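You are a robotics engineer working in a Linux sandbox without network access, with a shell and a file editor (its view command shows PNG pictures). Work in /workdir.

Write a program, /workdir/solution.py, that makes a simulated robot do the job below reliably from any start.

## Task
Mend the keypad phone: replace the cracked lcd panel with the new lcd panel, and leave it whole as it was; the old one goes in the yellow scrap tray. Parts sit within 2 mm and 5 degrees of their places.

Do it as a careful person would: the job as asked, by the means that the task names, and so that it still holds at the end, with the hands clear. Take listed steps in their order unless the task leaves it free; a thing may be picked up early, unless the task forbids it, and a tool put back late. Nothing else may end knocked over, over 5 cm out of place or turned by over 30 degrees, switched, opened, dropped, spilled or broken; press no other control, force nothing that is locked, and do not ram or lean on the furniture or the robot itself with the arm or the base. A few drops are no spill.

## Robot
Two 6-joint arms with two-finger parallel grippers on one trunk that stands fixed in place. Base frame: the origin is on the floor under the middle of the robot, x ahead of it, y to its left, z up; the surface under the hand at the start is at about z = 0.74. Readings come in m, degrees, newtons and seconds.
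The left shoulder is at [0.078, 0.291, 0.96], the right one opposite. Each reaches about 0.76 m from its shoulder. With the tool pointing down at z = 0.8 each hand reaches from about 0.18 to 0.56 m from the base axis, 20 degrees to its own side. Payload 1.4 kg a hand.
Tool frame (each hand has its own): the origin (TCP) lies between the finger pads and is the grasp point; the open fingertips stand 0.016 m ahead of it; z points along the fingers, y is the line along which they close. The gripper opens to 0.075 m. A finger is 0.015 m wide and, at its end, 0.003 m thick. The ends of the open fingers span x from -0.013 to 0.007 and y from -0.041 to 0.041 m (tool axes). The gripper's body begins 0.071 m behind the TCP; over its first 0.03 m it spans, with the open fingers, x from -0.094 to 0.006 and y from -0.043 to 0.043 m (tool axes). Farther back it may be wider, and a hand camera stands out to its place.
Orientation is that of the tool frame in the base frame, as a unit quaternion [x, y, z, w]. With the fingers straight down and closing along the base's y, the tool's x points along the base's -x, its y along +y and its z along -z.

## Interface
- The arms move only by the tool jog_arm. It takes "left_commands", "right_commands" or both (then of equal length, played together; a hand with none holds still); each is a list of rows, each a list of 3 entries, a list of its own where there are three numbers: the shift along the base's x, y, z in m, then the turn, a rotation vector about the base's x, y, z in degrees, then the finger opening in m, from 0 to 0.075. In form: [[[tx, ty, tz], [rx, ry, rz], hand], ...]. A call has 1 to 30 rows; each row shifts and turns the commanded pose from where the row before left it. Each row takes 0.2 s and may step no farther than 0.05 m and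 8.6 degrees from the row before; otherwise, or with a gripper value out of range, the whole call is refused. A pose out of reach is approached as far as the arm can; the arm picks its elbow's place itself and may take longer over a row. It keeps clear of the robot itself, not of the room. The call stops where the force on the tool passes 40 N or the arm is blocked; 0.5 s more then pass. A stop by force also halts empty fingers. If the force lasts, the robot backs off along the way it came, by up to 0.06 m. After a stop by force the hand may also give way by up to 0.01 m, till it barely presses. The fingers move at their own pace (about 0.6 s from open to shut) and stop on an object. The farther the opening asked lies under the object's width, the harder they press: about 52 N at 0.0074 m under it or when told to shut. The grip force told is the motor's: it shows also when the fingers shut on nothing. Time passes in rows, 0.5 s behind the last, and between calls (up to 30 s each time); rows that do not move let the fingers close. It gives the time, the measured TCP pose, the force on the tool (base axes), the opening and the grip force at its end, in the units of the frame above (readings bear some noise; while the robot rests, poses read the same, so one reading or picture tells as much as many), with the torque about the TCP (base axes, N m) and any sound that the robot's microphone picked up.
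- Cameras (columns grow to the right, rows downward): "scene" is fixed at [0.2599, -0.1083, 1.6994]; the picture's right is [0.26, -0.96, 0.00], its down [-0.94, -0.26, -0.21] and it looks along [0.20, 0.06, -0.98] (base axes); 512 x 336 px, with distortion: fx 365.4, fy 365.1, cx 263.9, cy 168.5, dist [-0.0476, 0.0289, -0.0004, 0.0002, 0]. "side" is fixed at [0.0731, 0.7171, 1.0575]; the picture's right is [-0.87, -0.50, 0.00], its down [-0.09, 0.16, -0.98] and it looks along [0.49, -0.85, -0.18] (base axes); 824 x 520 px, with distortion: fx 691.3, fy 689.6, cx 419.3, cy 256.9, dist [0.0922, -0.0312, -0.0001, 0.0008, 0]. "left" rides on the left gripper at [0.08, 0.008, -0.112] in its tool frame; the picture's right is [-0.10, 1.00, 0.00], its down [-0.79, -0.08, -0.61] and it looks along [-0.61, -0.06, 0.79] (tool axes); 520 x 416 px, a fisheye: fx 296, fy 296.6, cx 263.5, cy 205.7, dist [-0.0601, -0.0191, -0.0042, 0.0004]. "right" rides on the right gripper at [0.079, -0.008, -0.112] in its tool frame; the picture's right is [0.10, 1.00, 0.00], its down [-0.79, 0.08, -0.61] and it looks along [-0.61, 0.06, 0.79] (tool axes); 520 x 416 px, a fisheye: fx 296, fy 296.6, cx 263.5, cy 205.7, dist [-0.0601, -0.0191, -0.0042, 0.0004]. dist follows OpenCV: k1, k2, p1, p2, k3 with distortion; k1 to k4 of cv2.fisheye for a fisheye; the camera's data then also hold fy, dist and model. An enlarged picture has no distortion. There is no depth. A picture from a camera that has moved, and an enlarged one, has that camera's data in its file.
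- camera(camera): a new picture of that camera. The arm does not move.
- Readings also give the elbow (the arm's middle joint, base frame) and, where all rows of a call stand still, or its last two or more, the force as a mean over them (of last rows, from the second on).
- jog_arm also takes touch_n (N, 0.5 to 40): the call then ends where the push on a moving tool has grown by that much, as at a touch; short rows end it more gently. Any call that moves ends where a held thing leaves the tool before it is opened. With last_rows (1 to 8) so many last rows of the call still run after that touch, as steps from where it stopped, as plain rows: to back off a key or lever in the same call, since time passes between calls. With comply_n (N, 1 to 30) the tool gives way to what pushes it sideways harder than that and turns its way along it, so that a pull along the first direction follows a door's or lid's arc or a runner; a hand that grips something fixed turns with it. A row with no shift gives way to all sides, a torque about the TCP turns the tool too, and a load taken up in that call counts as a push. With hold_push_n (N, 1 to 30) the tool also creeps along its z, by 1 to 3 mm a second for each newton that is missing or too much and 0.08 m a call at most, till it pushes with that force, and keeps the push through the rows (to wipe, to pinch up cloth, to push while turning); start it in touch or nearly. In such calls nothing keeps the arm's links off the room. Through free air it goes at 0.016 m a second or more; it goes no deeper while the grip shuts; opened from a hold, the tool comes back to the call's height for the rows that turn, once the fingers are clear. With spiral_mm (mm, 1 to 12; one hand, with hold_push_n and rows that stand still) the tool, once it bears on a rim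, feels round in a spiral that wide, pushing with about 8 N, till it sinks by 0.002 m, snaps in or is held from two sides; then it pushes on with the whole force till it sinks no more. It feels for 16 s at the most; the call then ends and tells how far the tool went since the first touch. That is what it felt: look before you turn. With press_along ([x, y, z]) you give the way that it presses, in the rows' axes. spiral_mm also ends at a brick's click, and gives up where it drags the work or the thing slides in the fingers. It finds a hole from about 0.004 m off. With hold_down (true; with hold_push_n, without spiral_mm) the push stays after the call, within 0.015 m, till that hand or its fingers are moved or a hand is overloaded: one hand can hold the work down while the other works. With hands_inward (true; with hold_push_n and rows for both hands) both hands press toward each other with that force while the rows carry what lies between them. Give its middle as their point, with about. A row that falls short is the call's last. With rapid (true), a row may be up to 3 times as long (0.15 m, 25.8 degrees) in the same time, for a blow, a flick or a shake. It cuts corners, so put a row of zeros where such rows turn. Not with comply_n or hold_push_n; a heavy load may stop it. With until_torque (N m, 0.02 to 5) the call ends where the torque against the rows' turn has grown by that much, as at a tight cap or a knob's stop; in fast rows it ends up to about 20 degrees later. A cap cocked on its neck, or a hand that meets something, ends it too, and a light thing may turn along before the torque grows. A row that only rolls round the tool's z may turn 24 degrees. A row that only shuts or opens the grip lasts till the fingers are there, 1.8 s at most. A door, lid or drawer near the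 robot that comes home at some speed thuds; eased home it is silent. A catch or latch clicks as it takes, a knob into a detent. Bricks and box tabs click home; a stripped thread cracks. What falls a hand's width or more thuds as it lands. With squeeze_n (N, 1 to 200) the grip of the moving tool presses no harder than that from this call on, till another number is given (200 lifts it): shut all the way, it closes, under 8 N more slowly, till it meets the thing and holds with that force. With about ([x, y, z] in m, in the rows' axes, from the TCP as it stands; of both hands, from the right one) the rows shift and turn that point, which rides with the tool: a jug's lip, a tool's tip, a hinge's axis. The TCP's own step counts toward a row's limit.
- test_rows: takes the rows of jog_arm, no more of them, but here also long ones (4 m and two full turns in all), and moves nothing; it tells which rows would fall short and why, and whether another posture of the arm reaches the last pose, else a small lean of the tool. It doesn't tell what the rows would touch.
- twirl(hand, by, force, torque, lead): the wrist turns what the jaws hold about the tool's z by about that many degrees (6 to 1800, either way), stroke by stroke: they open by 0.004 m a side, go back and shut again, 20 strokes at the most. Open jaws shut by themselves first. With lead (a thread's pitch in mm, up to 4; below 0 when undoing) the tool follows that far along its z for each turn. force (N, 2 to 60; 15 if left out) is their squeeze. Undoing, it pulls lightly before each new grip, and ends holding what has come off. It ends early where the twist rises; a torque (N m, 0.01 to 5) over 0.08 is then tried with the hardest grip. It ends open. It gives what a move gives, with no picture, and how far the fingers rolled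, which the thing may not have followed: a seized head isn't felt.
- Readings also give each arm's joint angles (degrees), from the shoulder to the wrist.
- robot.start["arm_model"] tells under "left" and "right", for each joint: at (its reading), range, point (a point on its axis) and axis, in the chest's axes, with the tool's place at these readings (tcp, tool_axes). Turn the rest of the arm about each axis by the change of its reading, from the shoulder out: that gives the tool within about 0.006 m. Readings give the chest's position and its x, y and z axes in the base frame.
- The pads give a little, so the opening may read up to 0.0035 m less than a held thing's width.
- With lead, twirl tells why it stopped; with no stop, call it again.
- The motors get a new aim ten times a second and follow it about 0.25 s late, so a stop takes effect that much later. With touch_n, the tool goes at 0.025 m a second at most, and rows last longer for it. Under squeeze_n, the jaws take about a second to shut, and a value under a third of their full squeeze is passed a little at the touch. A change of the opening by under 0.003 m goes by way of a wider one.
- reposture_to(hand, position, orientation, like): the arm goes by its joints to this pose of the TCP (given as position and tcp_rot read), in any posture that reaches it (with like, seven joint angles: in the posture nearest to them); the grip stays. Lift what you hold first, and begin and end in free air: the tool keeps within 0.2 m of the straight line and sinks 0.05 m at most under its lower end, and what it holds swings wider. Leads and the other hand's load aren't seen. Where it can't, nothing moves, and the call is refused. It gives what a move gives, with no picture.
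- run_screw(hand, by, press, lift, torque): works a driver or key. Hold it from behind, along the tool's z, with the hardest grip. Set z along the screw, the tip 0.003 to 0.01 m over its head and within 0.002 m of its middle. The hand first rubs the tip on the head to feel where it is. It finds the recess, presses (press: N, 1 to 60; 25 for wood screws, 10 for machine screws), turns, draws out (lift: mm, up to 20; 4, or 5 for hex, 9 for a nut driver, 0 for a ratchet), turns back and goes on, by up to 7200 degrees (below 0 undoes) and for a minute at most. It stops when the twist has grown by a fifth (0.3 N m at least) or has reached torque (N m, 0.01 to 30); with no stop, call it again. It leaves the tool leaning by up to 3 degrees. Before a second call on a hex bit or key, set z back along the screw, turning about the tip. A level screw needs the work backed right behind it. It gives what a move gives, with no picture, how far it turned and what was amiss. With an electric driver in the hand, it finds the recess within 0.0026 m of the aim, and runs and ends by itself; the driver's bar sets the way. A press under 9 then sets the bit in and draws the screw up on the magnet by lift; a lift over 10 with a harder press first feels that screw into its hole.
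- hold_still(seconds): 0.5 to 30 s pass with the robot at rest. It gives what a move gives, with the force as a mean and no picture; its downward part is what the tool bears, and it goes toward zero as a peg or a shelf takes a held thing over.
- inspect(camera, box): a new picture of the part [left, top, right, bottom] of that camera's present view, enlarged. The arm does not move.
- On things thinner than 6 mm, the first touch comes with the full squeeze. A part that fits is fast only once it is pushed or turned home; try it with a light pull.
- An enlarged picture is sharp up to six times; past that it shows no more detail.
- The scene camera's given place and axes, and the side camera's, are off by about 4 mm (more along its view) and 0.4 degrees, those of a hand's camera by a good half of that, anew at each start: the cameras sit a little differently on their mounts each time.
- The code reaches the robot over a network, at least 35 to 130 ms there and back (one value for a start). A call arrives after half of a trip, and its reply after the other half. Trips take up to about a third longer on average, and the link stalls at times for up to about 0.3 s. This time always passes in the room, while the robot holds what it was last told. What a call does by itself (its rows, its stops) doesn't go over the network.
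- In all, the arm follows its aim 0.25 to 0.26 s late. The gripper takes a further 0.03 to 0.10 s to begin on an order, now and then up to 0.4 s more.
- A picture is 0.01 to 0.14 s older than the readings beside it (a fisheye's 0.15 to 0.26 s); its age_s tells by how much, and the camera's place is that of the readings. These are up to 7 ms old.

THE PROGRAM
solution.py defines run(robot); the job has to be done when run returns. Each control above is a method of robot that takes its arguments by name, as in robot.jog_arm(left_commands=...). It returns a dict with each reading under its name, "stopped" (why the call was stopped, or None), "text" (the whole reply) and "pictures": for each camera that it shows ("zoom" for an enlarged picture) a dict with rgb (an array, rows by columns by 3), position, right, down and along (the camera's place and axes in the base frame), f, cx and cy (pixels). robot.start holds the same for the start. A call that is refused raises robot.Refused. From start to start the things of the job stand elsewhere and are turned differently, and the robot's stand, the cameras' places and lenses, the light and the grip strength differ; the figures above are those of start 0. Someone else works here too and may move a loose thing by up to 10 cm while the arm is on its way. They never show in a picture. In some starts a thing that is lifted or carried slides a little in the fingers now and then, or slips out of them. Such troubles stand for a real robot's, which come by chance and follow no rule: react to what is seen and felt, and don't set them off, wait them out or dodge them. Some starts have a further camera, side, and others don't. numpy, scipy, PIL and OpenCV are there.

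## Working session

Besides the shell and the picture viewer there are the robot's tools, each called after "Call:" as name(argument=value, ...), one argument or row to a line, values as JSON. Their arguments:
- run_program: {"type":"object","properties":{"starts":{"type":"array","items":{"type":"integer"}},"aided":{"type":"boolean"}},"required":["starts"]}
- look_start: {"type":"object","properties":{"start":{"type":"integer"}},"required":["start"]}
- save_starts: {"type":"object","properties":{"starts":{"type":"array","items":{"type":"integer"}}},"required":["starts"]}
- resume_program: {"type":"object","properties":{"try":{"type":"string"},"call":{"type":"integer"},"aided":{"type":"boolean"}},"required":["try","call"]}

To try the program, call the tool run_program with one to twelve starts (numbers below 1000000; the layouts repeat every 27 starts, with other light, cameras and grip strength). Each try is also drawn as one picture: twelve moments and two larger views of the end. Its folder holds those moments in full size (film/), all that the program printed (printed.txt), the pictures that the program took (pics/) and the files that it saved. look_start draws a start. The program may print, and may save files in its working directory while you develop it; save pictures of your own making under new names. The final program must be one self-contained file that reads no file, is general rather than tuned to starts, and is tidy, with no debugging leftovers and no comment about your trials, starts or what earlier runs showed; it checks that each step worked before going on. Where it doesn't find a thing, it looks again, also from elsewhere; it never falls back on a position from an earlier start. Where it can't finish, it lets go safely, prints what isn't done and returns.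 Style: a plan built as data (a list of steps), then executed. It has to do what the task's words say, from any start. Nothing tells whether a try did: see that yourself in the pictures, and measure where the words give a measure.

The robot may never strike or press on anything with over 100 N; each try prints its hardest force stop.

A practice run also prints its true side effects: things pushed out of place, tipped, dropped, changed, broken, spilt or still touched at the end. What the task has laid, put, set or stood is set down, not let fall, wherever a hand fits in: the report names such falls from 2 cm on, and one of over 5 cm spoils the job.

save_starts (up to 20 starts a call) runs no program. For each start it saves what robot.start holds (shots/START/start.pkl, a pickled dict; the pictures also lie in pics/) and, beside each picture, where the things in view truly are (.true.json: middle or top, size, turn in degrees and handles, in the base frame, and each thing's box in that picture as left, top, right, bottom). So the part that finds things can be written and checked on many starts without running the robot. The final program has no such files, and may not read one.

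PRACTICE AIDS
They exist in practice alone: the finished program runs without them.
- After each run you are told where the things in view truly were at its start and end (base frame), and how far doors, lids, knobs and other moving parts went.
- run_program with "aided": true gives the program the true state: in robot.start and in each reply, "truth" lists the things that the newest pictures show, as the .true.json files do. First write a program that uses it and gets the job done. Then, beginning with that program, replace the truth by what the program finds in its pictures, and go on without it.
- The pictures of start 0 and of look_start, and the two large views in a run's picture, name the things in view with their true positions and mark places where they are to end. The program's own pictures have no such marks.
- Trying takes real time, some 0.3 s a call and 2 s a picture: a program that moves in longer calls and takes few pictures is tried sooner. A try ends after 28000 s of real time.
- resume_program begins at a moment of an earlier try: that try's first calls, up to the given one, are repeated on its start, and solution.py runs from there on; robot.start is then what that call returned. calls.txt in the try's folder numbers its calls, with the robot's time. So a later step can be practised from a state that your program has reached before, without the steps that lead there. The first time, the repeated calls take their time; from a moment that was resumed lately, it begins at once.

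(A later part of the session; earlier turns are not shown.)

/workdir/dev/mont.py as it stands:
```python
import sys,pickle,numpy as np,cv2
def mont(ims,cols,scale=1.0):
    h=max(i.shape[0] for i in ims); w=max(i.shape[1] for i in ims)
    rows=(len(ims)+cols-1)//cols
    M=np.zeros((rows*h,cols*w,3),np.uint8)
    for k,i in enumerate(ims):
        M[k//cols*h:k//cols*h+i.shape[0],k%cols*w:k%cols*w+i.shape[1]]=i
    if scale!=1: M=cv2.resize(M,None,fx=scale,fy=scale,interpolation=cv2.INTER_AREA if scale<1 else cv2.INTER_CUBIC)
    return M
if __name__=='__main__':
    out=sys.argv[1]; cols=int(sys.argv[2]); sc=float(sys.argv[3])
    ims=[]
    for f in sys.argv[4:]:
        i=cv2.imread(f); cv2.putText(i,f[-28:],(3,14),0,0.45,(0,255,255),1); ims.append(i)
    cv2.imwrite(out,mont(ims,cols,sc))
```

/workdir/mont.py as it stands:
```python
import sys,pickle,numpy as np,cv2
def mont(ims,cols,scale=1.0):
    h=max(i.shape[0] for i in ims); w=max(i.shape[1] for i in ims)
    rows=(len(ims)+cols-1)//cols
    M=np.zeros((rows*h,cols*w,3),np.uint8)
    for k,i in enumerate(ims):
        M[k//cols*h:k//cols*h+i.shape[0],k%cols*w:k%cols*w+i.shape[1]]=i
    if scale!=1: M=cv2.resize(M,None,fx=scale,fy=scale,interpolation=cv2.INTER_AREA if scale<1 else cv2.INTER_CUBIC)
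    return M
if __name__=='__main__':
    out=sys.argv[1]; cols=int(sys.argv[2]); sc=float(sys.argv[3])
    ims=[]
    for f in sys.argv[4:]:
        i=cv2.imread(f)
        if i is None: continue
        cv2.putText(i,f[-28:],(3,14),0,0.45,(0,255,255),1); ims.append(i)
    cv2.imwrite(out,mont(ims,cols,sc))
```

Call:
resume_program(
  try="016_start0",
  call=128,
)

```text
start 0: the program ran to its end; ended at 289 s after 184 calls; force stops 0; side effects: kp cracked is still touched; picture: runs/017_start0/film.png
truly, at the start (base frame, m): new lcd panel middle [0.549, -0.059, 0.742], turned -57.0 degrees; front housing middle [0.53, 0.092, 0.768], turned -90.0 degrees; rear housing middle [0.53, 0.092, 0.772], turned -90.0 degrees; red back cover middle [0.53, 0.092, 0.777], turned -90.0 degrees; scrap tray top [0.396, 0.026, 0.744], turned 2.0 degrees; yellow scrap tray middle [0.396, 0.026, 0.752], turned 2.0 degrees; purple cell middle [0.455, -0.233, 0.772], turned 98.0 degrees; purple cell middle [0.505, -0.233, 0.772], turned -90.0 degrees; purple cell middle [0.455, -0.283, 0.772], turned 145.0 degrees; purple cell middle [0.505, -0.283, 0.772], turned -43.0 degrees; purple cell middle [0.455, -0.333, 0.772], turned -168.0 degrees; purple cell middle [0.505, -0.333, 0.772], turned 4.0 degrees; purple cell middle [0.455, -0.383, 0.772], turned -121.0 degrees; purple cell middle [0.505, -0.383, 0.772], turned 51.0 degrees; blue control board middle [0.59, -0.308, 0.755], turned -92.0 degrees
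truly, at the end (base frame, m): new lcd panel middle [0.549, -0.059, 0.742], turned -57.0 degrees; green main board middle [0.549, 0.283, 0.749], turned -90.0 degrees; tiny loudspeaker middle [0.549, 0.245, 0.751], turned -90.0 degrees; camera module middle [0.549, 0.264, 0.752], turned -90.0 degrees; front housing middle [0.53, 0.092, 0.768], turned -90.0 degrees; rear housing middle [0.474, 0.281, 0.753], turned -90.0 degrees; red back cover middle [0.474, 0.281, 0.758], turned -90.0 degrees; cracked lcd panel middle [0.53, 0.068, 0.775], turned -90.0 degrees; scrap tray top [0.396, 0.026, 0.744], turned 2.0 degrees; yellow scrap tray middle [0.396, 0.026, 0.752], turned 2.0 degrees; leaflet middle [0.769, -0.001, 0.873], turned -79.0 degrees; purple cell middle [0.455, -0.233, 0.772], turned 98.0 degrees; purple cell middle [0.505, -0.233, 0.772], turned -90.0 degrees; purple cell middle [0.455, -0.283, 0.772], turned 145.0 degrees; purple cell middle [0.505, -0.283, 0.772], turned -43.0 degrees; purple cell middle [0.455, -0.333, 0.772], turned -168.0 degrees
```

```bash
cd /workdir/runs/017_start0; cat trace.txt; python3 ../../mont.py ../../v/m.jpg 2 0.9 s0.png s1.png s2.png s3.png
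```

```text
h0 n 130 0.96 0.71 corr [-0.52 -0.79 -2.12  0.53  0.05 -0.16] PART [-1.23  0.26  5.23  2.07 -4.40 -0.22] held [-0.05 -0.05 -0.11]
   pulse [ 1.53 -0.36 -2.23 -2.07  4.40  0.22] [-0.53  0.43  0.00 -0.57 -1.47 -0.16] [-0.37  0.38 -0.02 -0.01 -1.00 -0.21]
   pulse [ 2.30 -0.81 -0.02 -1.25  3.75  0.05] [-0.24  0.00  0.00 -0.47 -0.70  0.00] [-0.24 -0.03  0.04 -0.80 -0.60  0.01]
   pulse [-1.26  0.11 -0.98 -0.42  4.29 -0.23] [-0.19  0.00  0.25  0.00 -0.63 -0.27] [-0.22  0.07 -0.01  0.01 -0.59 -0.30]
   pulse [-1.12 -0.09 -1.07  0.12  4.07 -0.16] [ 0.00  0.00  0.00  0.26 -0.14  0.00] [ 0.07 -0.02  0.18  0.29 -0.02 -0.01]
   pulse [ 1.17 -0.17 -0.41 -0.01  3.65 -0.08] [-0.09  0.00  0.00 -0.22 -0.20  0.00] [-0.07 -0.02  0.06 -0.17 -0.20  0.02]
   pulse [ 0.61  0.03 -0.64  0.22  3.71 -0.17] [ 0.00  0.00  0.00 -0.11  0.07  0.00] [ 0.06 -0.00 -0.00 -0.01  0.12 -0.02]
   pulse [ 0.70  0.19 -0.55  0.12  3.77 -0.09] [-0.05  0.00  0.00 -0.10  0.00  0.00] [-0.05  0.02 -0.04  0.00 -0.02 -0.01]
   pulse [ 0.39 -0.07 -0.62  0.15  3.78 -0.13] [0.00 0.00 0.00 0.00 0.00 0.14] [ 0.04 -0.00 -0.00 -0.01  0.03  0.22]
   pulse [ 0.27  0.17 -0.63  0.11  3.78 -0.31] [-0.11  0.00  0.00  0.00 -0.20 -0.20] [-0.09 -0.02  0.04  0.00 -0.20 -0.00]
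   pulse [ 0.28 -0.05 -0.83  0.29  3.69 -0.40] [ 0.00  0.00  0.00 -0.08  0.04 -0.26] [ 0.03  0.02 -0.06 -0.03  0.18 -0.28]
   pulse [ 0.08 -0.19 -0.75  0.16  3.85 -0.09] [ 0.00  0.00  0.00  0.00 -0.06  0.05] [ 0.01 -0.00  0.00  0.01 -0.12  0.10]
   pulse [ 0.23  0.24 -0.92  0.27  3.78 -0.18] [0.00 0.00 0.00 0.00 0.10 0.00] [-0.03  0.00 -0.00 -0.00  0.01 -0.00]
h00 n 143 0.95 0.98 corr [ 0.02 -0.81  0.50 -0.05 -0.10 -0.01] PART [ 0.16 -0.78  3.84 -1.89  1.19  0.26] held [-0.24  0.02  0.46]
   pulse [ 0.14  0.68 -0.84  1.89 -1.19 -0.26] [0.22 0.00 0.00 0.00 0.89 0.00] [ 0.14  0.04 -0.08 -0.01  0.70 -0.01]
   pulse [-0.29 -0.08 -0.07  1.24 -0.92 -0.12] [0.18 0.00 0.00 0.00 0.49 0.00] [ 0.26 -0.02 -0.01 -0.00  0.51  0.10]
   pulse [ 0.06  0.61  0.31  0.76 -0.74  0.03] [ 0.00  0.00  0.00  0.00  0.19 -0.06] [ 0.01 -0.03 -0.05  0.13  0.01 -0.19]
   pulse [ 0.38  0.57 -0.17  0.74 -0.76  0.23] [0.00 0.00 0.00 0.00 0.21 0.21] [-0.03  0.05 -0.11  0.01  0.29  0.20]
   pulse [-0.54 -0.41  0.10  0.48 -0.64 -0.01] [0.06 0.00 0.00 0.07 0.00 0.00] [ 0.05 -0.00 -0.04  0.06  0.02 -0.02]
   pulse [-0.31 -0.07 -0.05  0.46 -0.65  0.06] [0.10 0.00 0.00 0.00 0.23 0.00] [ 0.02  0.00  0.03 -0.07  0.09 -0.00]
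   pulse [-0.44 -0.09  0.17  0.38 -0.58  0.08] [ 0.00  0.00  0.00  0.09 -0.07  0.06] [-0.04  0.01 -0.00  0.09 -0.11  0.11]
   pulse [-0.15 -0.21  0.15  0.45 -0.72 -0.06] [ 0.00  0.00  0.00  0.00 -0.06 -0.08] [-0.01 -0.04  0.06 -0.03 -0.09 -0.19]
   pulse [ 0.12 -0.04 -0.01  0.54 -0.72  0.12] [0.00 0.00 0.00 0.00 0.00 0.13] [-0.01  0.01  0.00 -0.00 -0.02  0.11]
   pulse [ 0.07 -0.03  0.07  0.55 -0.75  0.01] [0.00 0.00 0.00 0.00 0.00 0.03] [-0.01 -0.00  0.00  0.00  0.00  0.09]
   pulse [-0.04 -0.11  0.07  0.55 -0.76 -0.10] [ 0.00  0.00  0.00  0.00  0.00 -0.08] [-0.02  0.00  0.00  0.00 -0.01 -0.02]
   pulse [-0.07 -0.28  0.08  0.56 -0.77 -0.10] [ 0.00  0.00  0.00  0.00 -0.07 -0.07] [ 0.04 -0.04  0.03  0.00  0.02 -0.07]
h01 n 156 0.96 0.98 corr [ 0.18  0.86  0.02 -0.00  0.04  0.08] PART [ 0.34  0.84  3.08 -0.70  0.71  0.05] held [-0.28  0.01  0.51]
   pulse [-0.04 -0.94 -0.08  0.70 -0.71 -0.05] [ 0.19  0.00  0.00 -0.09  0.25  0.12] [ 0.13 -0.01 -0.01 -0.01  0.41  0.09]
   pulse [-0.15 -0.99  0.18  0.32 -0.55 -0.01] [0.11 0.00 0.00 0.00 0.00 0.20] [ 0.08  0.04 -0.11  0.02  0.00  0.10]
   pulse [-0.27 -0.24  0.01  0.34 -0.51 -0.03] [ 0.00  0.00  0.00  0.00 -0.09 -0.10] [-0.00 -0.07  0.09 -0.02 -0.10 -0.20]
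h02 n 160 0.95 0.98 corr [ 0.38  0.77 -0.41  0.03 -0.01  0.08] PART [ 0.52  0.74  2.85 -0.28  0.59 -0.08] held [-0.31  0.03  0.51]
down n 161 tip [530.34  69.27 767.17] aim-q [ 0.07  1.62 -0.03  0.06  0.01  0.01] F [-5.60  1.30  1.80] w 34.1 11.9
down n 162 tip [530.12  68.81 766.83] aim-q [-0.02  2.07  0.03  0.04 -0.08 -0.01] F [-2.90  0.70  2.00] w 34.1 12.4
down n 163 tip [530.11  68.77 766.40] aim-q [ 0.00  2.49  0.06  0.06  0.01 -0.01] F [-3.20  2.00  4.50] w 34.1 12.7
down n 164 tip [529.44  68.34 764.22] aim-q [-0.03  2.87  0.16  0.08  0.11 -0.01] F [-5.50  2.50  4.80] w 34.0 12.4
d0 n 165 0.97 0.98 corr [ 0.52 -0.05  2.05 -0.44 -0.11  0.01] PART [-0.08  0.40  0.29 -0.19  0.84 -0.12] held [-0.28  0.03  0.50]
h1 n 169 0.95 0.91 corr [-0.49 -0.18 -1.90  0.47  0.11 -0.07] PART [ 1.13 -0.14  7.86  0.01  1.66 -0.09] held [-0.25  0.05  0.40]
   pulse [-0.13  0.04 -4.86 -0.01 -1.66  0.09] [ 0.00  0.54  0.00 -0.37  0.00  0.05] [-0.02  0.57  0.04 -0.39 -0.01  0.18]
   pulse [ 0.03 -0.27  0.20 -0.08 -1.90 -0.12] [ 0.00  0.00  0.00  0.00 -0.06 -0.04] [-0.00 -0.02 -0.01  0.01 -0.13 -0.11]
   pulse [ 0.16  0.13 -0.15  0.05 -1.91 -0.00] [0.00 0.00 0.00 0.00 0.07 0.00] [ 0.09 -0.00 -0.00 -0.00  0.21  0.02]
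   pulse [ 0.24  0.24  0.03 -0.14 -1.83  0.06] [0.00 0.00 0.00 0.00 0.10 0.09] [-0.04  0.01 -0.00 -0.01  0.01  0.11]
   pulse [-0.03 -0.12  0.11 -0.16 -1.84 -0.08] [ 0.00  0.00  0.00  0.00  0.00 -0.08] [-0.05  0.03 -0.03  0.00 -0.02 -0.20]
   pulse [-0.14 -0.48  0.21 -0.13 -1.82  0.07] [ 0.00  0.00  0.00  0.00 -0.15  0.04] [-0.02 -0.04  0.03 -0.00 -0.28 -0.00]
   pulse [ 0.11  0.13 -0.25  0.13 -1.91  0.05] [0.00 0.00 0.00 0.00 0.06 0.04] [ 0.01 -0.01  0.01  0.01  0.29  0.19]
   pulse [-0.26 -0.64  0.03 -0.15 -1.84 -0.14] [ 0.07  0.00  0.00  0.00  0.00 -0.04] [ 0.03  0.00 -0.00 -0.00 -0.01 -0.11]
   pulse [-0.06 -0.37  0.03 -0.14 -1.83 -0.00] [ 0.00  0.00  0.00  0.00 -0.10  0.00] [ 0.05  0.00 -0.00 -0.00 -0.09  0.01]
   pulse [ 0.21  0.29 -0.06 -0.06 -1.86  0.04] [0.00 0.00 0.00 0.00 0.12 0.05] [-0.01  0.01 -0.01 -0.02  0.12  0.11]
   pulse [-0.14 -0.15  0.10 -0.17 -1.81 -0.09] [ 0.00  0.00  0.00  0.00 -0.04 -0.11] [ 0.01 -0.01  0.00  0.01 -0.02  0.00]
   pulse [-0.03 -0.03  0.02 -0.15 -1.83 -0.08] [ 0.00  0.00  0.00  0.00  0.00 -0.08] [-0.04  0.00  0.00  0.00 -0.02 -0.01]
h10 n 182 0.95 0.98 corr [-0.06 -0.38  0.01 -0.02  0.01 -0.03] PART [ 1.12 -0.16  2.90  0.25  1.04  0.02] held [-0.27  0.02  0.48]
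   pulse [-0.12  0.06  0.10 -0.25 -1.04 -0.02] [ 0.00  0.00  0.00  0.00  0.00 -0.08] [-0.04  0.05 -0.10  0.03  0.01 -0.01]
   pulse [-0.47 -0.24  0.11 -0.25 -1.02 -0.05] [ 0.00  0.00  0.00  0.00 -0.11 -0.21] [ 0.03 -0.01  0.07 -0.03 -0.09 -0.20]
   pulse [ 0.08  0.20  0.21 -0.17 -1.06  0.18] [0.00 0.00 0.00 0.00 0.06 0.12] [-0.03 -0.02  0.03 -0.01  0.02  0.09]
   pulse [-0.08 -0.15  0.18 -0.19 -1.06  0.05] [ 0.00  0.00  0.00  0.00 -0.05  0.00] [ 0.03 -0.01  0.00  0.01 -0.03  0.00]
   pulse [ 0.11  0.14  0.11 -0.17 -1.08  0.08] [0.00 0.00 0.00 0.00 0.05 0.07] [-0.02  0.01  0.00 -0.01  0.02  0.03]
   pulse [-0.02 -0.09  0.19 -0.19 -1.08  0.03] [0.00 0.00 0.00 0.00 0.00 0.00] [ 0.01  0.00 -0.00 -0.00 -0.00  0.00]
   pulse [-0.01 -0.01  0.19 -0.18 -1.08  0.04] [0.00 0.00 0.00 0.00 0.00 0.01] [-0.04  0.03 -0.03  0.01  0.00 -0.01]
   pulse [-0.21 -0.34  0.30 -0.19 -1.08  0.00] [ 0.00  0.00  0.00  0.00 -0.12 -0.04] [ 0.09 -0.03  0.04  0.01 -0.09 -0.12]
   pulse [ 0.52  0.63  0.12 -0.11 -1.11  0.22] [0.00 0.00 0.00 0.00 0.22 0.26] [-0.03  0.01 -0.01 -0.02  0.16  0.14]
   pulse [-0.02 -0.05  0.27 -0.25 -1.05  0.05] [0.00 0.00 0.00 0.00 0.00 0.02] [-0.01 -0.01  0.00  0.01  0.00 -0.00]
   pulse [-0.03 -0.13  0.19 -0.26 -1.05  0.05] [ 0.00  0.00  0.00  0.00 -0.04  0.00] [-0.04  0.00  0.01  0.00 -0.07 -0.01]
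   pulse [-0.03 -0.26  0.20 -0.20 -1.09  0.02] [ 0.00  0.00  0.00  0.00 -0.07  0.00] [ 0.02  0.00  0.00  0.00 -0.03  0.00]
h11 n 195 0.95 0.98 corr [-0.07 -0.39  0.17 -0.02 -0.01 -0.01] PART [ 0.85 -0.43  2.96  0.16  1.00 -0.05] held [-0.27  0.02  0.48]
   pulse [ 0.15  0.33  0.04 -0.16 -1.00  0.05] [0.00 0.00 0.00 0.00 0.11 0.04] [-0.00 -0.00 -0.02 -0.03  0.10  0.10]
   pulse [-0.28  0.12 -0.01 -0.23 -0.92 -0.05] [ 0.00  0.00  0.00  0.00  0.00 -0.17] [ 0.00 -0.00  0.00  0.01  0.01 -0.21]
   pulse [-0.03  0.10  0.02 -0.24 -0.92  0.16] [0.00 0.00 0.00 0.00 0.00 0.08] [ 0.00 -0.01  0.00  0.01  0.00  0.19]
   pulse [-0.16  0.12 -0.06 -0.24 -0.94 -0.03] [ 0.00  0.00  0.00  0.00  0.00 -0.10] [-0.03  0.00  0.01  0.01  0.00 -0.09]
   pulse [-0.09 -0.15  0.04 -0.25 -0.95  0.03] [ 0.00  0.00  0.00  0.00 -0.05  0.00] [-0.07  0.00 -0.01 -0.01 -0.09 -0.01]
   pulse [-0.35 -0.40 -0.07 -0.16 -0.96 -0.02] [ 0.00  0.00  0.00  0.00 -0.14 -0.11] [-0.01 -0.01 -0.00  0.01 -0.10 -0.11]
   pulse [-0.20 -0.23 -0.23 -0.07 -0.98  0.08] [ 0.00  0.00  0.00  0.00 -0.09  0.00] [-0.02  0.00 -0.00 -0.01 -0.01  0.03]
   pulse [-0.35 -0.32 -0.25 -0.06 -0.98  0.04] [ 0.00  0.00  0.00  0.00 -0.12 -0.09] [ 0.01  0.02 -0.03  0.01 -0.11 -0.11]
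   pulse [-0.13  0.11 -0.31  0.05 -1.01  0.16] [0.00 0.00 0.00 0.00 0.00 0.03] [ 0.06  0.02  0.00 -0.01  0.01  0.01]
   pulse [ 0.10  0.54 -0.15  0.03 -1.01  0.20] [0.00 0.00 0.00 0.00 0.16 0.09] [-0.04 -0.01  0.01  0.02  0.28  0.07]
   pulse [-0.30 -0.65  0.15 -0.24 -0.95  0.09] [ 0.00  0.00  0.00  0.00 -0.22  0.00] [-0.01  0.02 -0.00 -0.02 -0.40  0.00]
   pulse [ 0.05  0.48 -0.16  0.14 -1.07  0.09] [0.00 0.00 0.00 0.00 0.15 0.00] [-0.02 -0.00 -0.00 -0.01  0.21 -0.01]
h12 n 208 0.96 0.96 corr [-0.40 -0.68  0.11  0.03 -0.05 -0.11] PART [ 0.92 -0.52  3.12  0.09  0.91 -0.23] held [-0.28  0.01  0.47]
down n 209 tip [530.52  67.55 767.97] aim-q [ 0.00  1.68 -0.01 -0.01  0.01 -0.03] F [-4.20  1.70  1.70] w 34.0 12.3
down n 210 tip [530.29  67.36 767.61] aim-q [-0.03  1.65  0.97 -0.82 -0.00 -0.02] F [-5.00  1.90  2.60] w 34.0 12.8
down n 211 tip [529.95  66.84 767.29] aim-q [-0.10  2.12  0.97 -0.80 -0.01 -0.02] F [-5.00  1.90  4.90] w 34.0 12.4
down n 212 tip [530.31  67.40 766.94] aim-q [-0.02  2.76  1.00 -0.78 -0.00 -0.02] F [-1.90  0.50  5.80] w 34.0 12.3
d1 n 213 0.95 0.96 corr [ 0.61 -0.07  1.87 -0.11 -0.14  0.01] PART [ 0.87 -0.56  2.85  0.20  1.19 -0.23] held [-0.28  0.03  0.48]
h2 n 217 0.94 0.91 corr [-0.47 -0.37 -2.44  0.12  0.14 -0.03] PART [ 1.78 -0.88  8.77  0.43  2.02 -0.21] held [-0.25  0.05  0.41]
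   pulse [-1.48  1.58 -5.77 -0.43 -2.02  0.21] [0.00 0.60 0.00 0.00 0.30 0.12] [ 0.12  0.68  0.12 -0.06  0.39  0.09]
   pulse [ 0.97  0.54  1.15 -1.05 -2.59  0.23] [-0.17  0.00  0.00 -0.14 -0.25  0.00] [-0.15  0.01 -0.08 -0.10 -0.38 -0.03]
   pulse [-0.01  0.65  0.48 -0.64 -2.56  0.11] [ 0.00  0.00  0.00  0.00  0.18 -0.04] [ 0.00 -0.00  0.01  0.01 -0.00 -0.00]
   pulse [ 0.06  0.66  0.49 -0.64 -2.57  0.12] [0.00 0.00 0.00 0.00 0.19 0.00] [ 0.01 -0.00 -0.02  0.09  0.07  0.01]
   pulse [ 0.29  0.41  0.47 -0.73 -2.62  0.12] [0.00 0.00 0.00 0.00 0.14 0.12] [-0.01  0.01 -0.08  0.02  0.02  0.01]
   pulse [-0.07  0.39  0.19 -0.73 -2.56  0.10] [ 0.00  0.00  0.00  0.00  0.10 -0.04] [ 0.01 -0.01 -0.02 -0.02  0.09 -0.10]
   pulse [-0.31  0.27  0.06 -0.79 -2.46  0.20] [0.00 0.00 0.00 0.09 0.03 0.11] [ 0.01 -0.03  0.07  0.38  0.10  0.10]
   pulse [ 1.38 -0.57  0.32 -1.02 -2.84  0.11] [ 0.00  0.00  0.00 -0.35  0.00  0.00] [ 0.03  0.02 -0.16 -0.06 -0.00  0.00]
   pulse [ 0.54  0.03 -0.23 -0.96 -2.65  0.14] [ 0.00  0.00  0.00 -0.12  0.06  0.06] [ 0.04 -0.01 -0.02 -0.03  0.22  0.19]
   pulse [ 0.06 -0.24 -0.18 -1.15 -2.54 -0.02] [ 0.00  0.00  0.00  0.00 -0.06  0.00] [ 0.01 -0.01  0.00  0.01 -0.03 -0.08]
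   pulse [ 0.26 -0.06 -0.25 -1.13 -2.55  0.08] [ 0.00  0.00  0.00 -0.08  0.00  0.00] [-0.01  0.02 -0.18 -0.08  0.03  0.02]
   pulse [-1.01  0.22 -0.92 -1.07 -2.31  0.05] [ 0.00  0.00  0.18  0.00 -0.05  0.00] [-0.02  0.01  0.20 -0.02 -0.11 -0.02]
h20 n 230 0.93 0.84 corr [ 0.58  0.96  0.38 -0.07  0.05  0.16] PART [ 1.08  1.56  3.93  2.51 -3.13 -0.20] held [-0.13 -0.07 -0.07]
   pulse [-0.78 -0.86 -0.93 -2.51  3.13  0.20] [-0.33  0.00  0.39 -0.26 -1.32  0.00] [-0.30 -0.12  0.58 -0.61 -1.11 -0.01]
   pulse [-0.90 -0.06 -0.69 -1.42  2.90 -0.13] [-0.24  0.00  0.19  0.00 -0.80 -0.27] [-0.31 -0.01  0.19 -0.29 -0.88 -0.08]
   pulse [-1.49  0.07 -0.95 -0.55  2.72 -0.38] [-0.13  0.00  0.26  0.00 -0.50 -0.43] [-0.24 -0.20  0.53 -0.37 -0.61 -0.40]
   pulse [-1.05 -0.26 -1.07  0.06  2.61 -0.23] [ 0.00  0.00  0.17  0.00 -0.18 -0.13] [-0.02  0.00 -0.01 -0.01 -0.02 -0.19]
   pulse [-1.01 -0.31 -1.10  0.10  2.64 -0.06] [ 0.00  0.00  0.18  0.00 -0.20  0.00] [ 0.01  0.01 -0.00 -0.02 -0.07 -0.02]
   pulse [-0.98  0.01 -1.13  0.18  2.64 -0.03] [ 0.00  0.00  0.20  0.00 -0.11  0.06] [ 0.07  0.03 -0.09  0.01 -0.00  0.22]
   pulse [-1.14  0.70 -1.24  0.18  2.65 -0.17] [ 0.00  0.00  0.00  0.30  0.11 -0.09] [-0.05 -0.07  0.07  0.09  0.09 -0.23]
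   pulse [-0.74 -0.14 -1.39  0.08  2.62  0.00] [ 0.00  0.00  0.16  0.00 -0.12  0.11] [-0.06  0.04  0.40 -0.12 -0.39  0.12]
   pulse [ 0.95 -0.09  0.34  0.34  2.17 -0.18] [ 0.00  0.00  0.00 -0.21  0.07 -0.09] [ 0.01  0.02 -0.05 -0.05  0.10 -0.20]
   pulse [ 0.63 -0.19  0.37  0.29  2.30  0.02] [ 0.00  0.00  0.00 -0.12  0.00  0.10] [-0.02 -0.00 -0.02 -0.22 -0.09  0.09]
   pulse [-0.44  0.29  0.09  0.44  2.49 -0.09] [0.00 0.00 0.00 0.13 0.04 0.00] [ 0.05  0.00 -0.01  0.08  0.20  0.00]
   pulse [-0.09  0.03  0.34  0.23  2.48 -0.04] [ 0.00  0.00  0.00  0.00  0.00 -0.04] [ 0.00 -0.00 -0.02 -0.01 -0.00  0.00]
h21 n 243 0.98 0.98 corr [-0.45 -0.18 -0.03 -0.32 -0.03 -0.07] PART [-0.04  0.51  2.19 -1.97  2.34  0.07] held [-0.30  0.02  0.46]
   pulse [ 0.34  0.19  0.81  1.97 -2.34 -0.07] [ 0.30  0.00 -0.33  0.27  0.98  0.16] [ 0.36 -0.01 -0.09  0.02  0.99  0.18]
   pulse [ 0.29  0.41  1.48  1.05 -1.97  0.10] [0.00 0.00 0.00 0.00 0.15 0.11] [-0.02  0.01  0.01  0.00  0.13  0.02]
   pulse [ 0.15 -0.16  1.76  0.92 -1.95  0.05] [ 0.15  0.00 -0.37  0.37  0.41  0.14] [ 0.18 -0.01 -0.90  0.82  0.47  0.07]
   pulse [-0.79  0.40 -1.74  0.50 -1.72  0.16] [0.19 0.00 0.17 0.00 0.57 0.30] [ 0.09  0.01 -0.31  0.27  0.38  0.33]
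   pulse [-1.45  0.16 -2.54  0.14 -1.60 -0.08] [0.21 0.00 0.24 0.00 0.53 0.11] [ 0.18 -0.09  0.72 -0.07  0.63  0.19]
   pulse [ 1.48 -1.27  0.59 -0.65 -1.94 -0.10] [ 0.00  0.00  0.00 -0.44 -0.21 -0.14] [-0.08 -0.00 -0.02 -0.12  0.00 -0.09]
   pulse [ 0.67 -1.72  0.49 -0.60 -1.80 -0.09] [ 0.00  0.00  0.00 -0.30 -0.43 -0.13] [-0.07  0.05 -0.13 -0.31 -0.48 -0.20]
   pulse [-0.75 -0.24 -0.27 -0.01 -1.57  0.05] [0.12 0.00 0.00 0.12 0.18 0.11] [ 0.08 -0.03  0.15  0.21  0.17  0.01]
   pulse [ 0.93 -0.63  0.39 -0.29 -1.83  0.12] [ 0.00  0.00  0.00 -0.24 -0.09  0.07] [-0.06  0.06 -0.20 -0.68  0.00  0.09]
   pulse [-2.98  0.13 -0.14 -0.02 -1.07 -0.03] [0.10 0.00 0.00 0.61 0.00 0.00] [ 0.02 -0.05  0.20  0.08  0.01 -0.01]
   pulse [-1.75 -0.14  0.34 -0.10 -1.28 -0.00] [ 0.00  0.00  0.00  0.34 -0.22 -0.07] [-0.01  0.02 -0.05  0.20 -0.22  0.00]
   pulse [-0.97  0.20  0.07  0.05 -1.50 -0.01] [ 0.00  0.00  0.00  0.20  0.00 -0.09] [-0.07  0.00 -0.00 -0.00 -0.01 -0.11]
h22 n 256 0.95 0.98 corr [-0.14 -0.22  0.08  0.37  0.02 -0.03] PART [ 1.33  0.86  2.95  0.01  1.27 -0.07] held [-0.34  0.02  0.53]
down n 257 tip [530.85  69.33 767.67] aim-q [ 0.04  1.68 -0.04 -0.03 -0.02  0.00] F [-6.70  1.70  1.70] w 34.0 12.5
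down n 258 tip [531.11  68.98 767.53] aim-q [ 0.02  2.10  0.08 -0.02 -0.01 -0.01] F [-1.70  1.50  3.50] w 34.0 12.1
down n 259 tip [531.01  68.99 767.28] aim-q [ 0.01  2.57  0.07 -0.02 -0.01 -0.01] F [-2.30  1.10  4.90] w 34.0 12.1
down n 260 tip [530.72  68.62 766.87] aim-q [-0.00  3.22  0.06  0.01  0.08 -0.01] F [-4.70  1.40  4.10] w 34.0 12.2
d2 n 261 0.94 0.98 corr [ 0.71 -0.06  1.96 -0.09 -0.19  0.01] PART [ 1.40  0.71  2.85  0.03  1.41 -0.05] held [-0.32  0.01  0.50]
h3 n 265 0.95 0.96 corr [-0.43 -0.16 -2.11  0.02  0.18 -0.05] PART [ 2.10  0.44  9.49  0.17  1.76 -0.06] held [-0.28  0.03  0.41]
   pulse [-2.80 -1.54 -6.49 -0.17 -1.76  0.06] [0.27 0.66 0.00 0.00 0.00 0.32] [ 0.23  0.69  0.11  0.02 -0.00  0.19]
   pulse [ 0.72 -0.60  0.03 -0.45 -2.54  0.10] [ 0.00  0.00  0.00 -0.21 -0.10  0.00] [-0.05  0.06 -0.13 -0.42 -0.10  0.01]
   pulse [-1.59  0.07 -0.27 -0.19 -2.11  0.04] [0.12 0.00 0.00 0.31 0.18 0.07] [ 0.10 -0.06  0.13  0.12  0.12  0.08]
   pulse [-0.42  0.20 -0.03 -0.37 -2.26  0.06] [0.00 0.00 0.00 0.09 0.00 0.00] [-0.09  0.00  0.02  0.01 -0.11  0.09]
   pulse [-0.60 -0.22 -0.03 -0.28 -2.34 -0.12] [ 0.11  0.00  0.00  0.00  0.21 -0.19] [ 0.05  0.02 -0.03 -0.09  0.12 -0.18]
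   pulse [-0.85 -0.01  0.10 -0.35 -2.18  0.11] [ 0.00  0.00  0.00  0.17 -0.09  0.00] [-0.02 -0.02  0.01  0.27 -0.23  0.01]
   pulse [ 0.40  0.07 -0.17 -0.23 -2.51  0.08] [ 0.00  0.00  0.00 -0.09  0.07  0.00] [ 0.05 -0.01  0.02 -0.07  0.11  0.01]
   pulse [ 0.22  0.24 -0.12 -0.31 -2.41  0.12] [0.00 0.00 0.00 0.00 0.10 0.12] [ 0.03 -0.00 -0.01 -0.01  0.08  0.09]
   pulse [ 0.06  0.29 -0.13 -0.37 -2.36  0.06] [0.00 0.00 0.00 0.00 0.10 0.00] [ 0.02  0.01 -0.01 -0.02 -0.01  0.01]
   pulse [ 0.09  0.53 -0.06 -0.36 -2.35  0.08] [0.00 0.00 0.00 0.00 0.17 0.00] [-0.05  0.06 -0.09  0.03  0.01 -0.01]
   pulse [-0.25  0.15  0.04 -0.37 -2.35  0.04] [ 0.00  0.00  0.00  0.00  0.00 -0.11] [-0.03 -0.01  0.01  0.01 -0.02 -0.09]
   pulse [-0.22 -0.04 -0.04 -0.35 -2.36  0.10] [ 0.00  0.00  0.00  0.00  0.00 -0.06] [-0.01 -0.04  0.03  0.00  0.01 -0.10]
h30 n 278 0.97 0.93 corr [-0.02 -0.20  0.05  0.05 -0.00  0.00] PART [-0.58 -1.16  3.30  0.27  2.21 -0.23] held [-0.28  0.02  0.39]
   pulse [-0.12  0.06 -0.30 -0.27 -2.21  0.23] [0.00 0.00 0.00 0.00 0.00 0.07] [ 0.01 -0.02  0.05 -0.04  0.00  0.09]
   pulse [-0.11  0.12 -0.21 -0.27 -2.21  0.15] [0.00 0.00 0.00 0.00 0.00 0.02] [-0.01 -0.00  0.01  0.01  0.01  0.08]
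   pulse [-0.15 -0.01 -0.20 -0.28 -2.23  0.06] [ 0.00  0.00  0.00  0.00  0.00 -0.05] [ 0.07 -0.00 -0.00 -0.00  0.02 -0.07]
   pulse [ 0.12  0.47 -0.20 -0.30 -2.21  0.20] [0.00 0.00 0.00 0.00 0.15 0.09] [-0.00 -0.00  0.01  0.02  0.01  0.10]
   pulse [ 0.13  0.37 -0.17 -0.32 -2.24  0.10] [0.00 0.00 0.00 0.00 0.13 0.05] [ 0.04 -0.00 -0.01 -0.01  0.07  0.09]
   pulse [ 0.05  0.51 -0.18 -0.39 -2.20  0.05] [ 0.00  0.00  0.00  0.00  0.16 -0.04] [-0.06  0.01  0.01  0.01  0.01 -0.08]
   pulse [-0.05 -0.03 -0.09 -0.40 -2.21  0.06] [ 0.00  0.00  0.00  0.00  0.00 -0.00] [-0.03  0.02 -0.08  0.02 -0.02 -0.01]
   pulse [-0.40 -0.19 -0.28 -0.37 -2.18  0.04] [0.11 0.00 0.00 0.00 0.21 0.00] [ 0.07 -0.02  0.04  0.04  0.11 -0.01]
   pulse [ 0.09 -0.02 -0.15 -0.50 -2.19  0.12] [0.00 0.00 0.00 0.00 0.00 0.10] [-0.04  0.02 -0.06 -0.06 -0.09  0.13]
   pulse [-0.54  0.07 -0.31 -0.39 -2.15 -0.05] [ 0.00  0.00  0.00  0.09  0.00 -0.13] [-0.05 -0.01  0.07  0.39 -0.01 -0.12]
   pulse [ 1.28 -0.97 -0.06 -0.52 -2.56  0.03] [ 0.00  0.00  0.00 -0.36 -0.14  0.00] [-0.00  0.04 -0.08 -0.61 -0.01  0.01]
   pulse [-1.53  0.05 -0.24 -0.29 -1.94  0.02] [ 0.00  0.00  0.00  0.31 -0.13 -0.06] [ 0.04 -0.03  0.09  0.41 -0.07 -0.09]
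h31 n 291 0.96 0.98 corr [ 0.46  0.19  0.32  0.02 -0.08  0.02] PART [-1.06 -0.81  3.44  0.40  2.50 -0.10] held [-0.24  0.01  0.40]
   pulse [ 0.36 -0.29 -0.44 -0.40 -2.50  0.10] [ 0.00  0.00  0.00 -0.11 -0.04  0.00] [-0.00  0.00 -0.03 -0.04 -0.00 -0.01]
   pulse [ 0.03 -0.19 -0.58 -0.37 -2.43  0.11] [ 0.00  0.00  0.00  0.00 -0.04  0.09] [-0.03  0.02 -0.06  0.03 -0.21  0.19]
   pulse [-0.10  0.23 -0.86 -0.18 -2.52 -0.11] [0.13 0.00 0.00 0.00 0.45 0.00] [ 0.26 -0.03  0.05 -0.03  1.20  0.01]
   pulse [-0.29 -1.16  0.33 -1.31 -2.09  0.14] [ 0.00  0.00  0.00  0.00 -0.39  0.12] [ 0.02  0.03 -0.05  0.03 -0.21  0.19]
   pulse [-0.17 -0.36  0.14 -1.12 -2.19 -0.03] [ 0.00  0.00  0.00  0.00 -0.13 -0.06] [ 0.00 -0.01  0.07 -0.03  0.00 -0.01]
   pulse [-0.00 -0.38  0.32 -1.13 -2.21 -0.02] [ 0.00  0.00  0.00  0.00 -0.11  0.00] [-0.05  0.02  0.02  0.02 -0.08  0.01]
   pulse [ 0.16 -0.63  0.53 -1.07 -2.30 -0.07] [ 0.00  0.00  0.00 -0.12 -0.17 -0.14] [ 0.05 -0.00  0.02 -0.08 -0.02 -0.11]
   pulse [ 0.24 -0.03  0.56 -1.03 -2.24  0.09] [0.00 0.00 0.00 0.00 0.00 0.15] [-0.00 -0.03  0.08 -0.01  0.02  0.11]
   pulse [ 0.35 -0.20  0.68 -1.07 -2.27 -0.03] [ 0.00  0.00  0.00 -0.12  0.00 -0.10] [-0.01  0.00 -0.01 -0.02 -0.01 -0.10]
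   pulse [ 0.26 -0.19  0.65 -1.05 -2.24  0.06] [ 0.00  0.00  0.00 -0.08 -0.04  0.00] [-0.02 -0.00  0.01  0.02 -0.02 -0.00]
   pulse [ 0.35 -0.32  0.67 -1.04 -2.27  0.05] [ 0.00  0.00  0.00 -0.11 -0.07  0.00] [-0.07 -0.00 -0.01 -0.01 -0.01 -0.01]
   pulse [-0.02 -0.86  0.58 -1.03 -2.25 -0.01] [ 0.00  0.00  0.00 -0.09 -0.26 -0.08] [-0.01  0.01 -0.02 -0.02  0.00 -0.09]
h32 n 304 0.95 0.98 corr [-0.44 -0.13 -0.21 -0.04  0.09 -0.04] PART [-1.00 -0.32  2.18  0.98  2.19 -0.12] held [-0.28  0.01  0.45]
down n 305 tip [528.58  67.82 766.86] aim-q [ 0.01  1.69 -0.06  0.04 -0.01 -0.00] F [-4.30  0.70  1.10] w 34.1 12.8
down n 306 tip [528.39  67.13 766.44] aim-q [-0.07  2.12 -0.02  0.07 -0.01 -0.01] F [-2.10  1.10  3.10] w 34.1 12.7
down n 307 tip [528.39  67.17 766.21] aim-q [-0.04  2.59 -0.02  0.10  0.06 -0.00] F [-1.80  1.20  4.80] w 34.1 12.3
down n 308 tip [528.12  67.21 765.67] aim-q [ 0.03  3.20 -0.02  0.09  0.29  0.01] F [-3.40  2.30  5.00] w 34.1 12.1
d3 n 309 0.95 0.98 corr [ 0.78  0.35  2.02 -0.20 -0.16  0.11] PART [-1.15 -0.38  1.83  0.37  2.43  0.01] held [-0.23  0.02  0.40]
```

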